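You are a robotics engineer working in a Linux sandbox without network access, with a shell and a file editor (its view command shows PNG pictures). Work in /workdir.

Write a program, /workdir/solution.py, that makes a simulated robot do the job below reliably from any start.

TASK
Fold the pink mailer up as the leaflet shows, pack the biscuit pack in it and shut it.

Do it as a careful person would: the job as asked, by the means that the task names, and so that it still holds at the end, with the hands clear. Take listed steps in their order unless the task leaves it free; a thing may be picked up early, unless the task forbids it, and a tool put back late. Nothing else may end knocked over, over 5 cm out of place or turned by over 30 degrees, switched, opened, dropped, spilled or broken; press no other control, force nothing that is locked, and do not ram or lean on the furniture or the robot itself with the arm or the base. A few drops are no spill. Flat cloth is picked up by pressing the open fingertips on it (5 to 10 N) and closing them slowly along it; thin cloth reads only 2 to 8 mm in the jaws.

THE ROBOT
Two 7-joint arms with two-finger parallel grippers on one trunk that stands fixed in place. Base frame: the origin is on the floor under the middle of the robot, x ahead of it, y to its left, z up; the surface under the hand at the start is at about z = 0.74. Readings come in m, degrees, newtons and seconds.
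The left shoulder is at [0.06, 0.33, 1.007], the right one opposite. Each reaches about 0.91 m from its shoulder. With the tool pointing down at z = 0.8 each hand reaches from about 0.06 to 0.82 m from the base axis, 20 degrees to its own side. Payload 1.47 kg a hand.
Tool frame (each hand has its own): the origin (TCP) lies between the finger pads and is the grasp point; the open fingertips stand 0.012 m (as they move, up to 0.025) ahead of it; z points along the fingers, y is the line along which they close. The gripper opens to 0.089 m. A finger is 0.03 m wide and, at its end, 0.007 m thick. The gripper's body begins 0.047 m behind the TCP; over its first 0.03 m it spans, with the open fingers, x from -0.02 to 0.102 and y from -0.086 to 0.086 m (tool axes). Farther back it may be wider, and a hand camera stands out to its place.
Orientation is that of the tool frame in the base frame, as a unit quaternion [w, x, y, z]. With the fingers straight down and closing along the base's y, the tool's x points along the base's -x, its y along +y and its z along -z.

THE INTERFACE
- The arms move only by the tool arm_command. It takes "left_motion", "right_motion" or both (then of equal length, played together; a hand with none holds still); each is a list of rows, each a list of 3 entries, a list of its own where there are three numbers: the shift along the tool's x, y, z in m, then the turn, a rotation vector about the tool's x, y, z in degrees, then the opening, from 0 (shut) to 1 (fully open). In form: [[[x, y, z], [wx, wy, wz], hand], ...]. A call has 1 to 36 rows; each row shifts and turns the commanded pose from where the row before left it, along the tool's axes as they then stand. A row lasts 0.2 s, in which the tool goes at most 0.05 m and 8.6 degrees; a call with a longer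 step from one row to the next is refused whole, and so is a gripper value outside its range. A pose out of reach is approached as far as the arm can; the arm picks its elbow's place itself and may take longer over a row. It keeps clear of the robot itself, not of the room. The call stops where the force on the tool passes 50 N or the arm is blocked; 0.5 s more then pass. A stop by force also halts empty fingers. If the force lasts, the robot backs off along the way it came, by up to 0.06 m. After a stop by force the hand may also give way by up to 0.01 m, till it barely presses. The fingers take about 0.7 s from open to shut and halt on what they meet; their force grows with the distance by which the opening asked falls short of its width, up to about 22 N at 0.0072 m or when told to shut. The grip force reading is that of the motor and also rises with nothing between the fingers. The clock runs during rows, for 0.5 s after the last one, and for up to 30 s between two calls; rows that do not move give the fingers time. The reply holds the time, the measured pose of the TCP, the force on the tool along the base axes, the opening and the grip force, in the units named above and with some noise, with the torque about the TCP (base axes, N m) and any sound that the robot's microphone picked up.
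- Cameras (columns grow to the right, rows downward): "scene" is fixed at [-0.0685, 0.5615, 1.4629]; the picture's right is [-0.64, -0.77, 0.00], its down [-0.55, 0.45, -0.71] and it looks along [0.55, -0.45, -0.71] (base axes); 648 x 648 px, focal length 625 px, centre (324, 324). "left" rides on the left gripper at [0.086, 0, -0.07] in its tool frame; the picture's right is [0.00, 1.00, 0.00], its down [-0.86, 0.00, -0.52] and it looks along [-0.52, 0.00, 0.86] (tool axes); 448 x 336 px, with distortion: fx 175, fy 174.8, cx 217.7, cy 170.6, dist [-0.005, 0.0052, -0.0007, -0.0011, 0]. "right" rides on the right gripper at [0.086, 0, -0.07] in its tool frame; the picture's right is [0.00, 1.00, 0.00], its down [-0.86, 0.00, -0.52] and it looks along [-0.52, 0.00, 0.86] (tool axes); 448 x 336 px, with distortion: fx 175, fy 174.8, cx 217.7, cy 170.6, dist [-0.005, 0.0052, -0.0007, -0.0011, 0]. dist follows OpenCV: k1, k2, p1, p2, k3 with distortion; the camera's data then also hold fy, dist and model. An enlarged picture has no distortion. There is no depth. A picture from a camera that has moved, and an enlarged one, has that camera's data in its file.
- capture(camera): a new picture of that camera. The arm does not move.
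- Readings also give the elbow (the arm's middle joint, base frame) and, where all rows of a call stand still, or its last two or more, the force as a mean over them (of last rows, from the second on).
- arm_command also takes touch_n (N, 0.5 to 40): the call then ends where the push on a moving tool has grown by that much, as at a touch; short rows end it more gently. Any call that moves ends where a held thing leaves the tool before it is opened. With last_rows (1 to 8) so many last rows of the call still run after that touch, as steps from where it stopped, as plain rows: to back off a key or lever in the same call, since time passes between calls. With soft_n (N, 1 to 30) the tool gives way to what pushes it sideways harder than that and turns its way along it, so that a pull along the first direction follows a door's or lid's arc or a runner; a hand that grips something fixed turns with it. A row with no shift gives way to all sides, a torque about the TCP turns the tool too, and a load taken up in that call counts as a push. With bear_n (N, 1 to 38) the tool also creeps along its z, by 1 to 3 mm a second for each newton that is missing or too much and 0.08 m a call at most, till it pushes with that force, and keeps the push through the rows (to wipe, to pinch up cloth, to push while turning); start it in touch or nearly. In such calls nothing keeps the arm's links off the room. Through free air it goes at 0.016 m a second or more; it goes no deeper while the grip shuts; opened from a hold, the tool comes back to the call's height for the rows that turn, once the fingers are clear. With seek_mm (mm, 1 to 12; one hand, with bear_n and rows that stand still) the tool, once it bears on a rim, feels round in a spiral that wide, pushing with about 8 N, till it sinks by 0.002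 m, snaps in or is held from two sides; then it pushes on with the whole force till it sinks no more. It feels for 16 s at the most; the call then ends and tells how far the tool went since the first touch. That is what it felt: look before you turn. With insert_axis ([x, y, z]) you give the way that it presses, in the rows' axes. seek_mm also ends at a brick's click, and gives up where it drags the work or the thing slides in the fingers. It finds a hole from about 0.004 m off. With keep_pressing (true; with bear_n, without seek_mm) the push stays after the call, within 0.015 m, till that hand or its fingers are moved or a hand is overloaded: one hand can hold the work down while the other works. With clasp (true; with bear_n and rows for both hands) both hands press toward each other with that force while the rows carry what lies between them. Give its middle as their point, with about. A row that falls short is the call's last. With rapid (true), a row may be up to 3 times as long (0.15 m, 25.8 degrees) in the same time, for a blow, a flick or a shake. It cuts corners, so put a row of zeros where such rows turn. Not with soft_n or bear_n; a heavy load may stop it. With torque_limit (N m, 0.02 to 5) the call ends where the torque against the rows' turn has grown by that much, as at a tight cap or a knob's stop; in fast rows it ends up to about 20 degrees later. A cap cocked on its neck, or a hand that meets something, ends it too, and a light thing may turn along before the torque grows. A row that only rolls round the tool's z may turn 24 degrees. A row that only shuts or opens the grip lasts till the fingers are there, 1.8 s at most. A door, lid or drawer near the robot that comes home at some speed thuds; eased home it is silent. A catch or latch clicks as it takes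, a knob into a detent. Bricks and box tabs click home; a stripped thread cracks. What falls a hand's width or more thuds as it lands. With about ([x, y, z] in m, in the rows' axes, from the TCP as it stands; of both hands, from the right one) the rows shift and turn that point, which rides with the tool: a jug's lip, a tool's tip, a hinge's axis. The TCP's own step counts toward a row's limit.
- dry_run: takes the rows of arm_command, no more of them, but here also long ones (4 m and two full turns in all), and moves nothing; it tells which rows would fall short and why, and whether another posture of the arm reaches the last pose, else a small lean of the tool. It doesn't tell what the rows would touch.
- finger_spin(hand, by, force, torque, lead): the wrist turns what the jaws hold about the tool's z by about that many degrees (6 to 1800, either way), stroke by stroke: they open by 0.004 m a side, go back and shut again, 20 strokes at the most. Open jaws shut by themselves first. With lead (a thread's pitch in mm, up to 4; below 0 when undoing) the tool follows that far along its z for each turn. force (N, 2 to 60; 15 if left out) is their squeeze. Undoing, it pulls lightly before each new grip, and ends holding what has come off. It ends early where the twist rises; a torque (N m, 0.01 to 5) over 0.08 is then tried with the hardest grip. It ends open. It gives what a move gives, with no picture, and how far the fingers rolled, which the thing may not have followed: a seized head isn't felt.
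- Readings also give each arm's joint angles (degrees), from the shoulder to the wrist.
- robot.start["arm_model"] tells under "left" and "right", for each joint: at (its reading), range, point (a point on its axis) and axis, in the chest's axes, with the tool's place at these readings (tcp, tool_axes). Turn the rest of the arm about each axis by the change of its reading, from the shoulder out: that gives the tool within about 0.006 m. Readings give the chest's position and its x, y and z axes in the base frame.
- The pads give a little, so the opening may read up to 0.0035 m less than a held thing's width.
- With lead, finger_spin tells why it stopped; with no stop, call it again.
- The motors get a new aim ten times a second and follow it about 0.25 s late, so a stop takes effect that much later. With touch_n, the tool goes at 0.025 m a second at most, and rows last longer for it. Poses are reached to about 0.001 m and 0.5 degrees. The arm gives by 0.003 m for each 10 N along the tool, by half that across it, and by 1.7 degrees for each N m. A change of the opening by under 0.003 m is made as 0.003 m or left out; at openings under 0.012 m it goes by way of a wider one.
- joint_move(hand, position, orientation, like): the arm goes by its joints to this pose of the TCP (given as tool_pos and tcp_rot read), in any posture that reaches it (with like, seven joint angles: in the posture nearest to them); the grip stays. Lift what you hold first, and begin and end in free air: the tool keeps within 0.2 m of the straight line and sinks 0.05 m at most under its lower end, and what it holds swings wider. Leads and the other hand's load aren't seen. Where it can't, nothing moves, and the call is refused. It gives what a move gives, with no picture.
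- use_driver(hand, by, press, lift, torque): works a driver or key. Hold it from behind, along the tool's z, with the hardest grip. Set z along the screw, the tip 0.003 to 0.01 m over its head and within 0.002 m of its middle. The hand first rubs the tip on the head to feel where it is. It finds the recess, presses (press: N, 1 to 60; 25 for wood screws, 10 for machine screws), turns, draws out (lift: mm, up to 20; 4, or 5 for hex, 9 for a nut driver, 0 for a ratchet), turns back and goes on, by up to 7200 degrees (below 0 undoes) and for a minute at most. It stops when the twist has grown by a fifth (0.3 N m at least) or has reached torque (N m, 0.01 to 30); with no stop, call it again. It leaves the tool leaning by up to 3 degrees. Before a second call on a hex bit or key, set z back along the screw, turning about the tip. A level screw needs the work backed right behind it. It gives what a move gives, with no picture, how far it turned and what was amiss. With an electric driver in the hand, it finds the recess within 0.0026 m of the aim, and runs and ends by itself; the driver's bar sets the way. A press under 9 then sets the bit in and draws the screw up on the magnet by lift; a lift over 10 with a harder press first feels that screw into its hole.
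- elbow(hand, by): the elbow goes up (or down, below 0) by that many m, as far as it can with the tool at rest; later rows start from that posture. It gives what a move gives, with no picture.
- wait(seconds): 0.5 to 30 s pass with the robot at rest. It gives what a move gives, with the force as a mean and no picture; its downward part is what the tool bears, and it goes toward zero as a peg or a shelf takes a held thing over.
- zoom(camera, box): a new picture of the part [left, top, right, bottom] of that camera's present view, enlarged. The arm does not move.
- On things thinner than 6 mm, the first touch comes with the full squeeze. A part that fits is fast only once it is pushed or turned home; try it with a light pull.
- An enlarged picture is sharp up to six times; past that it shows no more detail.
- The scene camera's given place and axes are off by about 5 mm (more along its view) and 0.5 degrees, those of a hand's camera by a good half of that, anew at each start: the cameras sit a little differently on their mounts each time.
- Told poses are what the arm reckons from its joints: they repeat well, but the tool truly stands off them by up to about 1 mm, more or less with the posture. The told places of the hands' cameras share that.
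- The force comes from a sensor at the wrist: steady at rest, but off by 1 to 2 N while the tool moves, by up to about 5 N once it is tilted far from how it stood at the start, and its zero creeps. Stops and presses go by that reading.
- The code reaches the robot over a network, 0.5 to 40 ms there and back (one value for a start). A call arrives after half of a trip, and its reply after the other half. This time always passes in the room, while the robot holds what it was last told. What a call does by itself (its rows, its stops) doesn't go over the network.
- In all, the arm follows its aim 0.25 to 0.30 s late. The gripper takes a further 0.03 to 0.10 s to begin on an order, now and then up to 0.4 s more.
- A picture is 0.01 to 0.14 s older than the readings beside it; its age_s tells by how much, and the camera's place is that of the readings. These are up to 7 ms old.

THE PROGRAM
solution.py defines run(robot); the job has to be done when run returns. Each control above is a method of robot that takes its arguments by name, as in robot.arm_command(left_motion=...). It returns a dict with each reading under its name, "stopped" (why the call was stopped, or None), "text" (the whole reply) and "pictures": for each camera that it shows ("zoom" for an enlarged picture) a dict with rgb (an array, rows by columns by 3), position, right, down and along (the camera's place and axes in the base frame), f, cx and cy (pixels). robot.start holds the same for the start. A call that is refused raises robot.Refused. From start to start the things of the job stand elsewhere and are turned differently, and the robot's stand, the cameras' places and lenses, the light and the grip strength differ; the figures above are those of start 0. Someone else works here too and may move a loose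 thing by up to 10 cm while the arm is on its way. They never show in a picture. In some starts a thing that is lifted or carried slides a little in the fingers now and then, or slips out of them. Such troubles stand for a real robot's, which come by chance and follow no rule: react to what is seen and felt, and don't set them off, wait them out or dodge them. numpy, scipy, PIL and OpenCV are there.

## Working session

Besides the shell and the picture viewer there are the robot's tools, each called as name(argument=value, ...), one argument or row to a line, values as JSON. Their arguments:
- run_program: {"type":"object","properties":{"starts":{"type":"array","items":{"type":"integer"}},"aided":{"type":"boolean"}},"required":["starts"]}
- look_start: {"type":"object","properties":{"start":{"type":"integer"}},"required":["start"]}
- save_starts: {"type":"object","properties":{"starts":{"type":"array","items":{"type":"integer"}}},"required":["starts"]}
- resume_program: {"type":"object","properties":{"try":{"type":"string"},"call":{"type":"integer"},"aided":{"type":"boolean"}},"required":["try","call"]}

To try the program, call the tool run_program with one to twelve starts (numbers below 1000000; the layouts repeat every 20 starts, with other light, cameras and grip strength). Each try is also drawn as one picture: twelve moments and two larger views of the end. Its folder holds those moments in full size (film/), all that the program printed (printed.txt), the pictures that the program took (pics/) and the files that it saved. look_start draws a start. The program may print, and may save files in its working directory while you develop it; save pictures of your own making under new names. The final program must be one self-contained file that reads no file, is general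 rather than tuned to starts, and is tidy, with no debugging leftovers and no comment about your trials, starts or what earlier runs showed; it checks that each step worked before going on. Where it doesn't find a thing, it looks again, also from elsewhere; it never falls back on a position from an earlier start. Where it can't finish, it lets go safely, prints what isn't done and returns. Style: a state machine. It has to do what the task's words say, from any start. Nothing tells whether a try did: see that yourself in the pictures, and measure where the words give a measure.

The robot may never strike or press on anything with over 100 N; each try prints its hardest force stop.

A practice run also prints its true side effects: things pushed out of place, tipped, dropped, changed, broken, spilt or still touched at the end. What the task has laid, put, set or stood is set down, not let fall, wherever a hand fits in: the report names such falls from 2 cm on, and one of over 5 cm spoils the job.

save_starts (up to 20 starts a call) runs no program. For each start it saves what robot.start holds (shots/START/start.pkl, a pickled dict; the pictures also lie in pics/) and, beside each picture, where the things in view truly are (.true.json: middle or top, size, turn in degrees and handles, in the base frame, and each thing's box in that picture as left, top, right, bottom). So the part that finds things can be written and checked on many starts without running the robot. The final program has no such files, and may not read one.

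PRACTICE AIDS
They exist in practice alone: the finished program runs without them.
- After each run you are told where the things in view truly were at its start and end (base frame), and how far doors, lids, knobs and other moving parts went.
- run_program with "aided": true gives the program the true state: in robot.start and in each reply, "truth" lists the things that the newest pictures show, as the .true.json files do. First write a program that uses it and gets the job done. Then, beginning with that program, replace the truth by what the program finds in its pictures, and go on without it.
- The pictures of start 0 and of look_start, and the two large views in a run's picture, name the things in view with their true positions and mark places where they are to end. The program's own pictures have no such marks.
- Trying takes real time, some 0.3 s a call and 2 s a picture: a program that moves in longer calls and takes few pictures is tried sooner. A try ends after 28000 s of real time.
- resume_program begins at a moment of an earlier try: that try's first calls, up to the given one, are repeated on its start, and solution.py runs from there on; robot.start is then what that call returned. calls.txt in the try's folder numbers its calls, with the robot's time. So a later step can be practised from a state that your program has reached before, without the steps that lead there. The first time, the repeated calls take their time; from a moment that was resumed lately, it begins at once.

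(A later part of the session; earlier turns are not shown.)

```bash
cd /workdir && cp solution.py final_101.py && cp -r src src_101 && sed -n 1,420p solution.py
```

```text
"""Fold the pink mailer as its leaflet shows, put the biscuit pack in and shut the lid.

Lengths are millimetres, angles degrees, forces newtons. The mailer's own frame has its origin on
the table under the middle of the base, with u toward the lid, v to the left and z up. Level
directions are given as bearings in that frame: 0 toward the lid, 90 to the left.
"""
import re
from collections import Counter, namedtuple

import cv2
import numpy as np
from scipy.optimize import least_squares
from scipy.spatial.distance import cdist
from scipy.spatial.transform import Rotation

X, Y, Z = np.eye(3)
SIDE = {'left': 1, 'right': -1}
OTHER = {'left': 'right', 'right': 'left'}
CAMERAS = ('left', 'right', 'scene')
TABLE = 740.0
CARD = 3.0
SPAN = 88.8


class Setback(Exception):
    """A step did not go as planned."""


# ---------------------------------------------------------------- geometry

def cos_sin(angle):
    return np.cos(np.radians(angle)), np.sin(np.radians(angle))


def bearing(angle):
    return np.array([*cos_sin(angle), 0.0])


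def turn(axis, angle):
    return cv2.Rodrigues(np.asarray(axis, float) * np.radians(angle))[0]


def turn_between(start, end):
    """Rotation vector, in the axes of start, that leads from one orientation to another."""
    return np.degrees(Rotation.from_matrix(start.T @ end).as_rotvec())


def tool_axes(camera, lean=0, toward=0):
    """Fingers down, the hand's camera on one bearing and the wrist leaning toward another."""
    return turn(bearing(toward + 90), lean) @ turn(Z, camera) @ np.diag([1.0, -1.0, -1.0])


def finger_reach(opening):
    """How far the fingertips stand ahead of the TCP; they swing on 55 mm links."""
    return np.sqrt(55 ** 2 - (SPAN / 2 * opening - 9.5) ** 2) - 30.45


Step = namedtuple('Step', 'point axes opening rows', defaults=(None, None, None, 1))
STILL = Step(rows=2)


# ---------------------------------------------------------------- the mailer

Panel = namedtuple('Panel', 'parent hinge axis outline')


def cut_blank():
    """The panels of the flat blank, each after the one that it is hinged to."""
    def mirror(points, u, v):
        return [(u * a, v * b) for a, b in points]

    def both(half, u, v):
        return half + mirror(half[::-1], u, v)

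    notch = [(-105.2 + 11 * s, 11 * c) for c, s in map(cos_sin, (0, 30, 60, 80))]
    corner = [(231 + 22 * s, 55 + 22 * c) for c, s in map(cos_sin, (0, 22, 45, 68, 90))]
    ear = [(55.5, 90), (55.5, 133), (59.5, 137.4), (87, 137.4), (101.3, 112.6), (102.7, 90)]
    wing = [(108, 82), (109.2, 89), (112.5, 96.3), (118, 103), (127.2, 111.2), (138.3, 118.8),
            (150.5, 125.3), (184.1, 125.3), (199.6, 82)]
    outer = both([(53.7, 93.2), (53.7, 146.4)], -1, 1)
    top = both([(49.7, 146.4), (49.7, 153.1)], -1, 1)
    inner = both([(49.6, 153.1), (46.7, 202.8), (37, 202.8), (37, 205.1), (17, 205.1), (17, 202.8)], -1, 1)
    panels = {
        'base': Panel(None, None, None, both([(-52.5, 93.2), (52.5, 93.2)], 1, -1)),
        'front': Panel('base', (-52.5, 0), Y, both([(-52.5, 90), (-105.2, 90)] + notch, 1, -1)),
        'back': Panel('base', (52.5, 0), -Y, both([(52.5, 90), (105.6, 90)], 1, -1)),
        'lid': Panel('back', (105.6, 0), -Y, both([(105.6, 82), (207.2, 82)], 1, -1)),
        'tuck': Panel('lid', (207.2, 0), -Y, both([(207.2, 77)] + corner, 1, -1))}
    for side, s in SIDE.items():
        for name, parent, v, outline in (
                ('front ear', 'front', 90, mirror(ear, -1, 1)), ('back ear', 'back', 90, ear),
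                ('wing', 'lid', 82, wing), ('outer', 'base', 93.2, outer),
                ('top', f'{side} outer', 146.4, top), ('inner', f'{side} top', 153.1, inner)):
            panels[f'{side} {name}'] = Panel(parent, (0, s * v), s * X, mirror(outline, 1, s))
    return panels


PANELS = cut_blank()
NAMES = list(PANELS)
CREASES = NAMES[1:]
SLOTS = [[(16.4 * u, 83.6 * v), (38.1 * u, 83.6 * v), (38.1 * u, 88.7 * v), (16.4 * u, 88.7 * v)]
         for u in (1, -1) for v in (1, -1)]


def fold(angles):
    """Rotation and shift of every panel for these crease angles; the others lie flat."""
    places = {'base': (np.eye(3), np.zeros(3))}
    for name, panel in PANELS.items():
        if panel.parent:
            axes, shift = places[panel.parent]
            bend = turn(panel.axis, angles.get(name, 0))
            hinge = np.array([*panel.hinge, CARD / 2])
            places[name] = axes @ bend, shift + axes @ (hinge - bend @ hinge)
    return places


def folded(panel, point, angles):
    """Where a point of the flat blank gets to, and the normal of its panel's outer face."""
    axes, shift = fold(angles)[panel]
    return axes @ point + shift, -axes[:, 2]


def side_angles(side, outer, top, inner):
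    return {f'{side} outer': outer, f'{side} top': top, f'{side} inner': inner}


class Mailer:
    """Where the mailer lies and how far each crease is folded."""

    def __init__(self, x, y, heading):
        self.angles = {name: 0.0 for name in PANELS if name != 'base'}
        self.put(x, y, heading)

    def put(self, x, y, heading):
        self.origin, self.heading, self.axes = np.array([x, y, TABLE]), heading, turn(Z, heading)

    def to_base(self, points):
        return self.origin + np.asarray(points, float) @ self.axes.T

    def from_base(self, points):
        return (points - self.origin) @ self.axes

    def corners(self):
        return self.to_base([axes @ (u, v, 0) + shift for name, (axes, shift) in fold(self.angles).items()
                             for u, v in PANELS[name].outline])

    def aim(self, camera, lean=0, toward=0):
        return self.axes @ tool_axes(camera, lean, toward)

    def tip(self, point, axes, opening=0, finger=None, out=0, rows=1):
        """The step that brings the middle between the fingertips to a point.

        With finger, it is the tip of the finger on that bearing, out millimetres behind its pad.
        """
        side = 0 if finger is None else np.sign(axes[:, 1] @ self.axes @ bearing(finger))
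        offset = [0, side * (SPAN / 2 * opening + out), finger_reach(opening)]
        return Step(self.to_base(point) - axes @ offset, axes, opening, rows)

    def touch(self, panel, u, v, axes, angles):
        """The step in which the shut fingers meet a panel's outer face, folded to these angles."""
        point, normal = folded(panel, (u, v, 0), angles)
        x, y, z = -axes.T @ self.axes @ normal
        bulk = max(14.5 * abs(x) + 6.5 * abs(y), 8 * abs(x) + 13.5 * abs(y) - 10 * z)
        return self.tip(point + normal * bulk, axes)


# ---------------------------------------------------------------- pictures

def rim_points(panel, outline, sense=1):
    """Points every 6 mm along an outline, with the directions that lead away from the pink."""
    corners = np.array(outline, np.float32)
    sense *= np.sign(cv2.contourArea(corners, True))
    for start, line in zip(corners, np.roll(corners, -1, 0) - corners):
        length = np.linalg.norm(line)
        count = round(length / 6)
        for part in range(count):
            yield (NAMES.index(panel), *(start + line * (part + 0.5) / count), 0,
                   sense * line[1] / length, -sense * line[0] / length, 0)


def chart_blank():
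    """Which panel each spot of the flat blank belongs to, in half millimetres."""
    chart = np.full((760, 860), -1, np.int8)
    for index, outline in [*enumerate(panel.outline for panel in PANELS.values()), *((-1, slot) for slot in SLOTS)]:
        cv2.fillPoly(chart, [np.round((np.array(outline)[:, ::-1] + [215, 120]) * 2).astype(int)], index)
    return chart


def panel_at(u, v):
    return CHART[np.clip(2 * u + 240.5, 0, 759).astype(int), np.clip(2 * v + 430.5, 0, 859).astype(int)]


CHART = chart_blank()
CARD_RIMS = [*(row for name, panel in PANELS.items() for row in rim_points(name, panel.outline)),
             *(row for slot in SLOTS for row in rim_points('base', slot, -1))]
PRINT_RIMS = [row for radius, sense in ((25.9, -1), (11.9, 1)) for row in rim_points(
    'lid', [(156.6, 46.3) + radius * bearing(a)[:2] for a in np.linspace(0, 360, round(radius), False)], sense)]
RIM_PANEL, RIM, RIM_OUTWARD = np.split(np.array(CARD_RIMS + PRINT_RIMS), [1, 4], 1)
RIM_PANEL = RIM_PANEL.ravel().astype(int)
RIM_PRINTED = np.arange(len(RIM)) >= len(CARD_RIMS)
RIM_CUT = panel_at(*(RIM + RIM_OUTWARD).T[:2]) < 0
Edges = namedtuple('Edges', 'index flat pixels outward length depth')


class Picture:
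    """An undistorted picture, its camera, and the edges in it at which pink ends."""

    def __init__(self, camera, data):
        self.camera, self.rgb = camera, data['rgb'].astype(np.float32)
        self.place = np.array(data['position']) * 1000
        self.axes = np.transpose([data['right'], data['down'], data['along']])
        self.f, self.centre = data['f'], np.array([data['cx'], data['cy']]) - 0.5
        self.size = np.array(self.rgb.shape[1::-1])
        pink = cv2.GaussianBlur(self.rgb @ np.float32([0.5, -1, 0.5]), (0, 0), 1)
        light = cv2.GaussianBlur(self.rgb.mean(2), (0, 0), 4) + 25
        self.pink = pink / light
        self.fall = -np.dstack(np.gradient(pink)[::-1]) / light[..., None]
        colour = cv2.GaussianBlur(self.rgb[..., 0] - self.rgb[..., 1:].min(2), (0, 0), 2) / light
        self.coloured = np.clip((colour - 0.12) / 0.12, 0.2, 1)
        if camera in SIDE:
            own_hand = np.arange(self.size[1]) > self.centre[1] + 0.72 * self.f
            self.coloured[own_hand] = 0
        self.maps = {}

    def pose(self, seat):
        """The camera's true place and axes, given its seat: a shift and a turn off the told ones."""
        return self.place + self.axes @ seat[:3], self.axes @ turn(seat[3:], 1)

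    def project(self, seen):
        return seen[..., :2] / np.maximum(seen[..., 2:], 1) * self.f + self.centre

    def rays(self, pixels):
        return np.c_[(pixels - self.centre) / self.f, np.ones(len(pixels))]

    def in_the_open(self, pixels):
        """Near 1 on card or wood, low where the black and white robot may be in the way."""
        return self.coloured[tuple(np.clip(pixels + 0.5, 0, self.size - 1).astype(int).T[::-1])]

    def match(self, pixels, outward, slack):
        """How clearly pink ends within slack pixels of these places, in about these directions."""
        if slack not in self.maps:
            fall = -np.dstack(np.gradient(np.clip(self.pink, 0.03, 0.19))[::-1])
            steep = np.linalg.norm(fall, axis=2)
            clear = np.clip((steep - 0.008) / 0.014, 0, 1)
            disc = cv2.getStructuringElement(cv2.MORPH_ELLIPSE, (2 * slack + 1,) * 2)
            self.maps[slack] = np.pad([
                cv2.dilate(cv2.blur(clear * (fall @ np.float32(cos_sin(15 * k)) > 0.95 * steep), (3, 3)), disc)
                for k in range(24)], ((0, 0), (1, 1), (1, 1)))
        x, y = np.moveaxis(np.clip(pixels + 1.5, 0, self.size + 1).astype(int), -1, 0)
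        way = np.round(np.arctan2(outward[..., 1], outward[..., 0]) * 12 / np.pi).astype(int) % 24
        return self.maps[slack][way, y, x]

    def nearest_edge(self, pixels, outward, slack):
        """How far along these directions pink really ends, and how clearly it does."""
        steps = np.arange(-slack - 1, slack + 1.1, 0.5)
        spots = (pixels[:, None] + steps[:, None] * outward[:, None]).astype(np.float32)
        fall = cv2.remap(self.fall, spots, None, cv2.INTER_LINEAR)
        along = (fall * outward[:, None]).sum(2)
        left, middle, right = along[:, :-2], along[:, 1:-1], along[:, 2:]
        peak = (middle >= left) & (middle > right) & (middle > 0.85 * np.linalg.norm(fall, axis=2)[:, 1:-1])
        clear = np.clip((middle - 0.01) / 0.015, 0, 1) * peak
        best = np.arange(len(pixels)), np.argmax(clear * np.exp(-(steps[1:-1] / slack) ** 2), 1)
        finer = 0.25 * (left - right)[best] / np.minimum((left + right - 2 * middle)[best], -1e-9)
        return steps[1:-1][best[1]] + np.clip(finer, -0.25, 0.25), clear[best]


# ---------------------------------------------------------------- fitting the mailer to pictures

SWEEPS = {'front': (-4, 125, 3), 'back': (-3, 120, 1.5), 'lid': (-50, 97, 1.5), 'tuck': (-12, 125, 3),
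          'ear': (-36, 130, 4), 'wing': (-16, 130, 4), 'outer': (-2, 97, 2), 'top': (0, 100, 3), 'inner': (0, 110, 4)}


def branch(crease):
    """The panels that move with a crease."""
    return [crease] + [name for child in CREASES if PANELS[child].parent == crease for name in branch(child)]


def leeway(place, creases, seat):
    """How far the mailer's place, its creases and the cameras' seats may stray in a fit."""
    return {'x': place, 'y': place, 'heading': place / 3, 'rock': 0.2, 'roll': 0.5,
            **{crease: 8 if crease in creases else 1 for crease in CREASES},
            **{(camera, k): seat if k < 3 else seat / 8 for camera in CAMERAS for k in range(6)}}


class Fit:
    """The mailer's place and crease angles, and the cameras' seats, that explain some pictures.

    A half folded blank can also rock on its back crease, so that it lies on its lid end,
    and a box that is held by one wall can roll a little onto either side.
    """

    def __init__(self, pictures, mailer, seats):
        self.pictures = pictures
        x, y, _ = mailer.origin
        self.state = dict(x=x, y=y, heading=mailer.heading, rock=0, roll=0, **mailer.angles)
        self.state.update({(camera, k): seats[camera][k] for camera in CAMERAS for k in range(6)})

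    @staticmethod
    def seat(state, camera):
        return np.array([state[camera, k] for k in range(6)])

    def frames(self, state):
        """Per picture, the rotations and shifts that take the flat panels into the camera's frame."""
        bends, shifts = map(np.array, zip(*fold(state).values()))
        tilt, level = turn([state['roll'], state['rock'], 0], 1), turn(Z, state['heading'])
        origin = [state['x'], state['y'], TABLE + 93 * abs(tilt[2, 1])] + level @ (52.5 * (X - tilt[:, 0]))
        frames = []
        for picture in self.pictures:
            place, axes = picture.pose(self.seat(state, picture.camera))
            whole = axes.T @ level @ tilt
            frames.append((whole @ bends, shifts @ whole.T + (origin - place) @ axes))
        return frames

    @staticmethod
    def seen(frame, index, flat):
        axes, shifts = frame
        return np.einsum('nij,nj->ni', axes[RIM_PANEL[index]], flat) + shifts[RIM_PANEL[index]]

    def edges(self, picture, frame, margin=3):
        """The rim points in sight at which pink should end: at the room, a cut edge or the print."""
        axes, shifts = frame
        eye = -np.einsum('pji,pj->pi', axes, shifts) - CARD / 2 * Z
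        facing = np.sign(eye[RIM_PANEL, 2])[:, None] * Z
        index, flat = np.arange(len(RIM)), RIM + CARD / 2 * (Z + facing)
        seen = self.seen(frame, index, flat)
        pixels = picture.project(seen)
        keep = ((seen[:, 2] > 50) & np.all((pixels > margin) & (pixels < picture.size - 1 - margin), 1)
                & ~(RIM_PRINTED & (facing[:, 2] > 0)))
        index, flat, pixels, depth, facing = index[keep], flat[keep], pixels[keep], seen[keep, 2], facing[keep]
        along, out, through = (picture.project(self.seen(frame, index, flat + way)) - pixels for way in (
            np.cross(Z, RIM_OUTWARD[index]), RIM_OUTWARD[index], -CARD * facing))
        length = 6 * np.linalg.norm(along, axis=1)
        outward = along[:, ::-1] * [6, -6] / (length[:, None] + 1e-9)
        outward *= np.sign((outward * out).sum(1))[:, None]
        cut = RIM_CUT[index] & ((through * outward).sum(1) > 1.8)
        near = Edges(index, flat, pixels, outward, np.minimum(length, 9), depth)
        far = near._replace(flat=flat - CARD * facing, pixels=pixels + through, outward=-outward)
        edges = Edges(*(np.r_[a, b[cut]] for a, b in zip(near, far)))

        def first_hit(pixels):
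            rays = picture.rays(pixels) @ axes
            reach, panels = -eye[:, 2:] / (rays[..., 2] + 1e-12), np.arange(len(PANELS))[:, None]
            hit = panel_at(eye[:, :1] + reach * rays[..., 0], eye[:, 1:2] + reach * rays[..., 1]) == panels
            return np.where(hit & (reach > 0) & (RIM_PANEL[edges.index] != panels), reach, np.inf).min(0)

        inside, outside = first_hit(edges.pixels - 2 * edges.outward), first_hit(edges.pixels + 2 * edges.outward)
        count = len(index)
        keep = (np.minimum(inside, outside) > edges.depth - 1) & np.r_[
            cut | RIM_PRINTED[index] | np.isinf(outside[:count]), np.isfinite(inside[count:])]
        edges = Edges(*(part[keep] for part in edges))
        crowd = np.maximum(0, 1 - cdist(edges.pixels, edges.pixels) / 9) * (edges.outward @ edges.outward.T > 0.8)
        return edges._replace(length=edges.length / np.maximum(1, crowd @ edges.length / 9))

    def score(self, state):
        """The length of rim that the pictures confirm, less some for rim that they refute."""
        total = 0
        for picture, frame in zip(self.pictures, self.frames(state)):
            edges = self.edges(picture, frame)
            match = picture.match(edges.pixels, edges.outward, 2)
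            total += edges.length @ (match - np.maximum(0, 0.6 - match) * picture.in_the_open(edges.pixels))
        return total

    def choose(self, changes):
        """Take on the best of some changes to the state, if any is for the better."""
        self.state = max(({**self.state, **change} for change in [{}, *changes]), key=self.score)

    def slide(self, reach, swing, step, slack):
        """Shift and turn the whole mailer to where most of its rims meet edges; tells how far that was."""
        s = self.state
        grid = np.arange(-reach, reach + 1, step)
        shifts = np.array([(s['x'] + x, s['y'] + y, 0) for x in grid for y in grid])
        twists = np.linspace(-swing, swing, 2 * round(2.5 * swing / step) + 1)
        scores = np.zeros((len(twists), len(shifts)))
        for picture, frame in zip(self.pictures, self.frames(s)):
            edges = self.edges(picture, frame, -2 * reach)
            place, axes = picture.pose(self.seat(s, picture.camera))
            points = self.seen(frame, edges.index, edges.flat) @ axes.T + place - [s['x'], s['y'], 0]
            beyond = edges.outward @ axes[:, :2].T
            for row, twist in zip(scores, twists):
                pixels = picture.project((shifts - place)[:, None] @ axes + points @ turn(Z, twist).T @ axes)
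                row += picture.match(pixels, beyond @ turn(Z, twist).T @ axes, slack) @ edges.length
        n, k = np.unravel_index(scores.argmax(), scores.shape)
        self.state = {**s, 'x': shifts[k, 0], 'y': shifts[k, 1], 'heading': s['heading'] + twists[n]}
        return np.linalg.norm([*shifts[k, :2] - [s['x'], s['y']], 2 * twists[n]])

    def sweep(self, creases, seat):
        """Try each crease through its whole range, beginning from the expected and from other shapes."""
        start, results = self.state, []
        chained = [c for c in creases if PANELS[c].parent in creases or len(set(branch(c)) & set(creases)) > 1]
        for guess in [{}] + [dict.fromkeys(chained, angle) for angle in (0, 45) if chained]:
            self.state = {**start, **guess}
            for _ in range(2):
                for crease in sorted(creases, key=CREASES.index):
                    angles = np.arange(*SWEEPS[crease.split()[-1]])
                    self.choose({crease: angle} for angle in angles)
                    if crease == 'back':
                        self.choose({'back': a, 'rock': rock} for a in angles[(angles > 0) & (angles < 40)]
                                    for rock in (0, a))
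                self.refine(leeway(4, creases, seat), (4, 3, 2))
            results.append(self.state)
        self.state = max(results, key=lambda state: self.score(state) + 15 * (state is results[0]))

    def refine(self, spread, slacks=(5, 3, 2, 2)):
        """Draw the rims onto the nearest edges; spread tells how far each unknown may plausibly stray."""
        names, sigma = list(spread), np.array(list(spread.values()))
        start = np.array([self.state[name] for name in names])
        change = np.zeros(len(names))

        def state_at(change):
            return {**self.state, **dict(zip(names, start + sigma * change))}

        for slack in slacks:
            frames = self.frames(state_at(change))
            found = [self.edges(*pair) for pair in zip(self.pictures, frames)]
            found = [(n, edges) for n, edges in enumerate(found) if len(edges.index)]
            if not found:
                return

            def offsets(frames):
                return np.concatenate([((self.pictures[n].project(self.seen(frames[n], e.index, e.flat)) - e.pixels)
```

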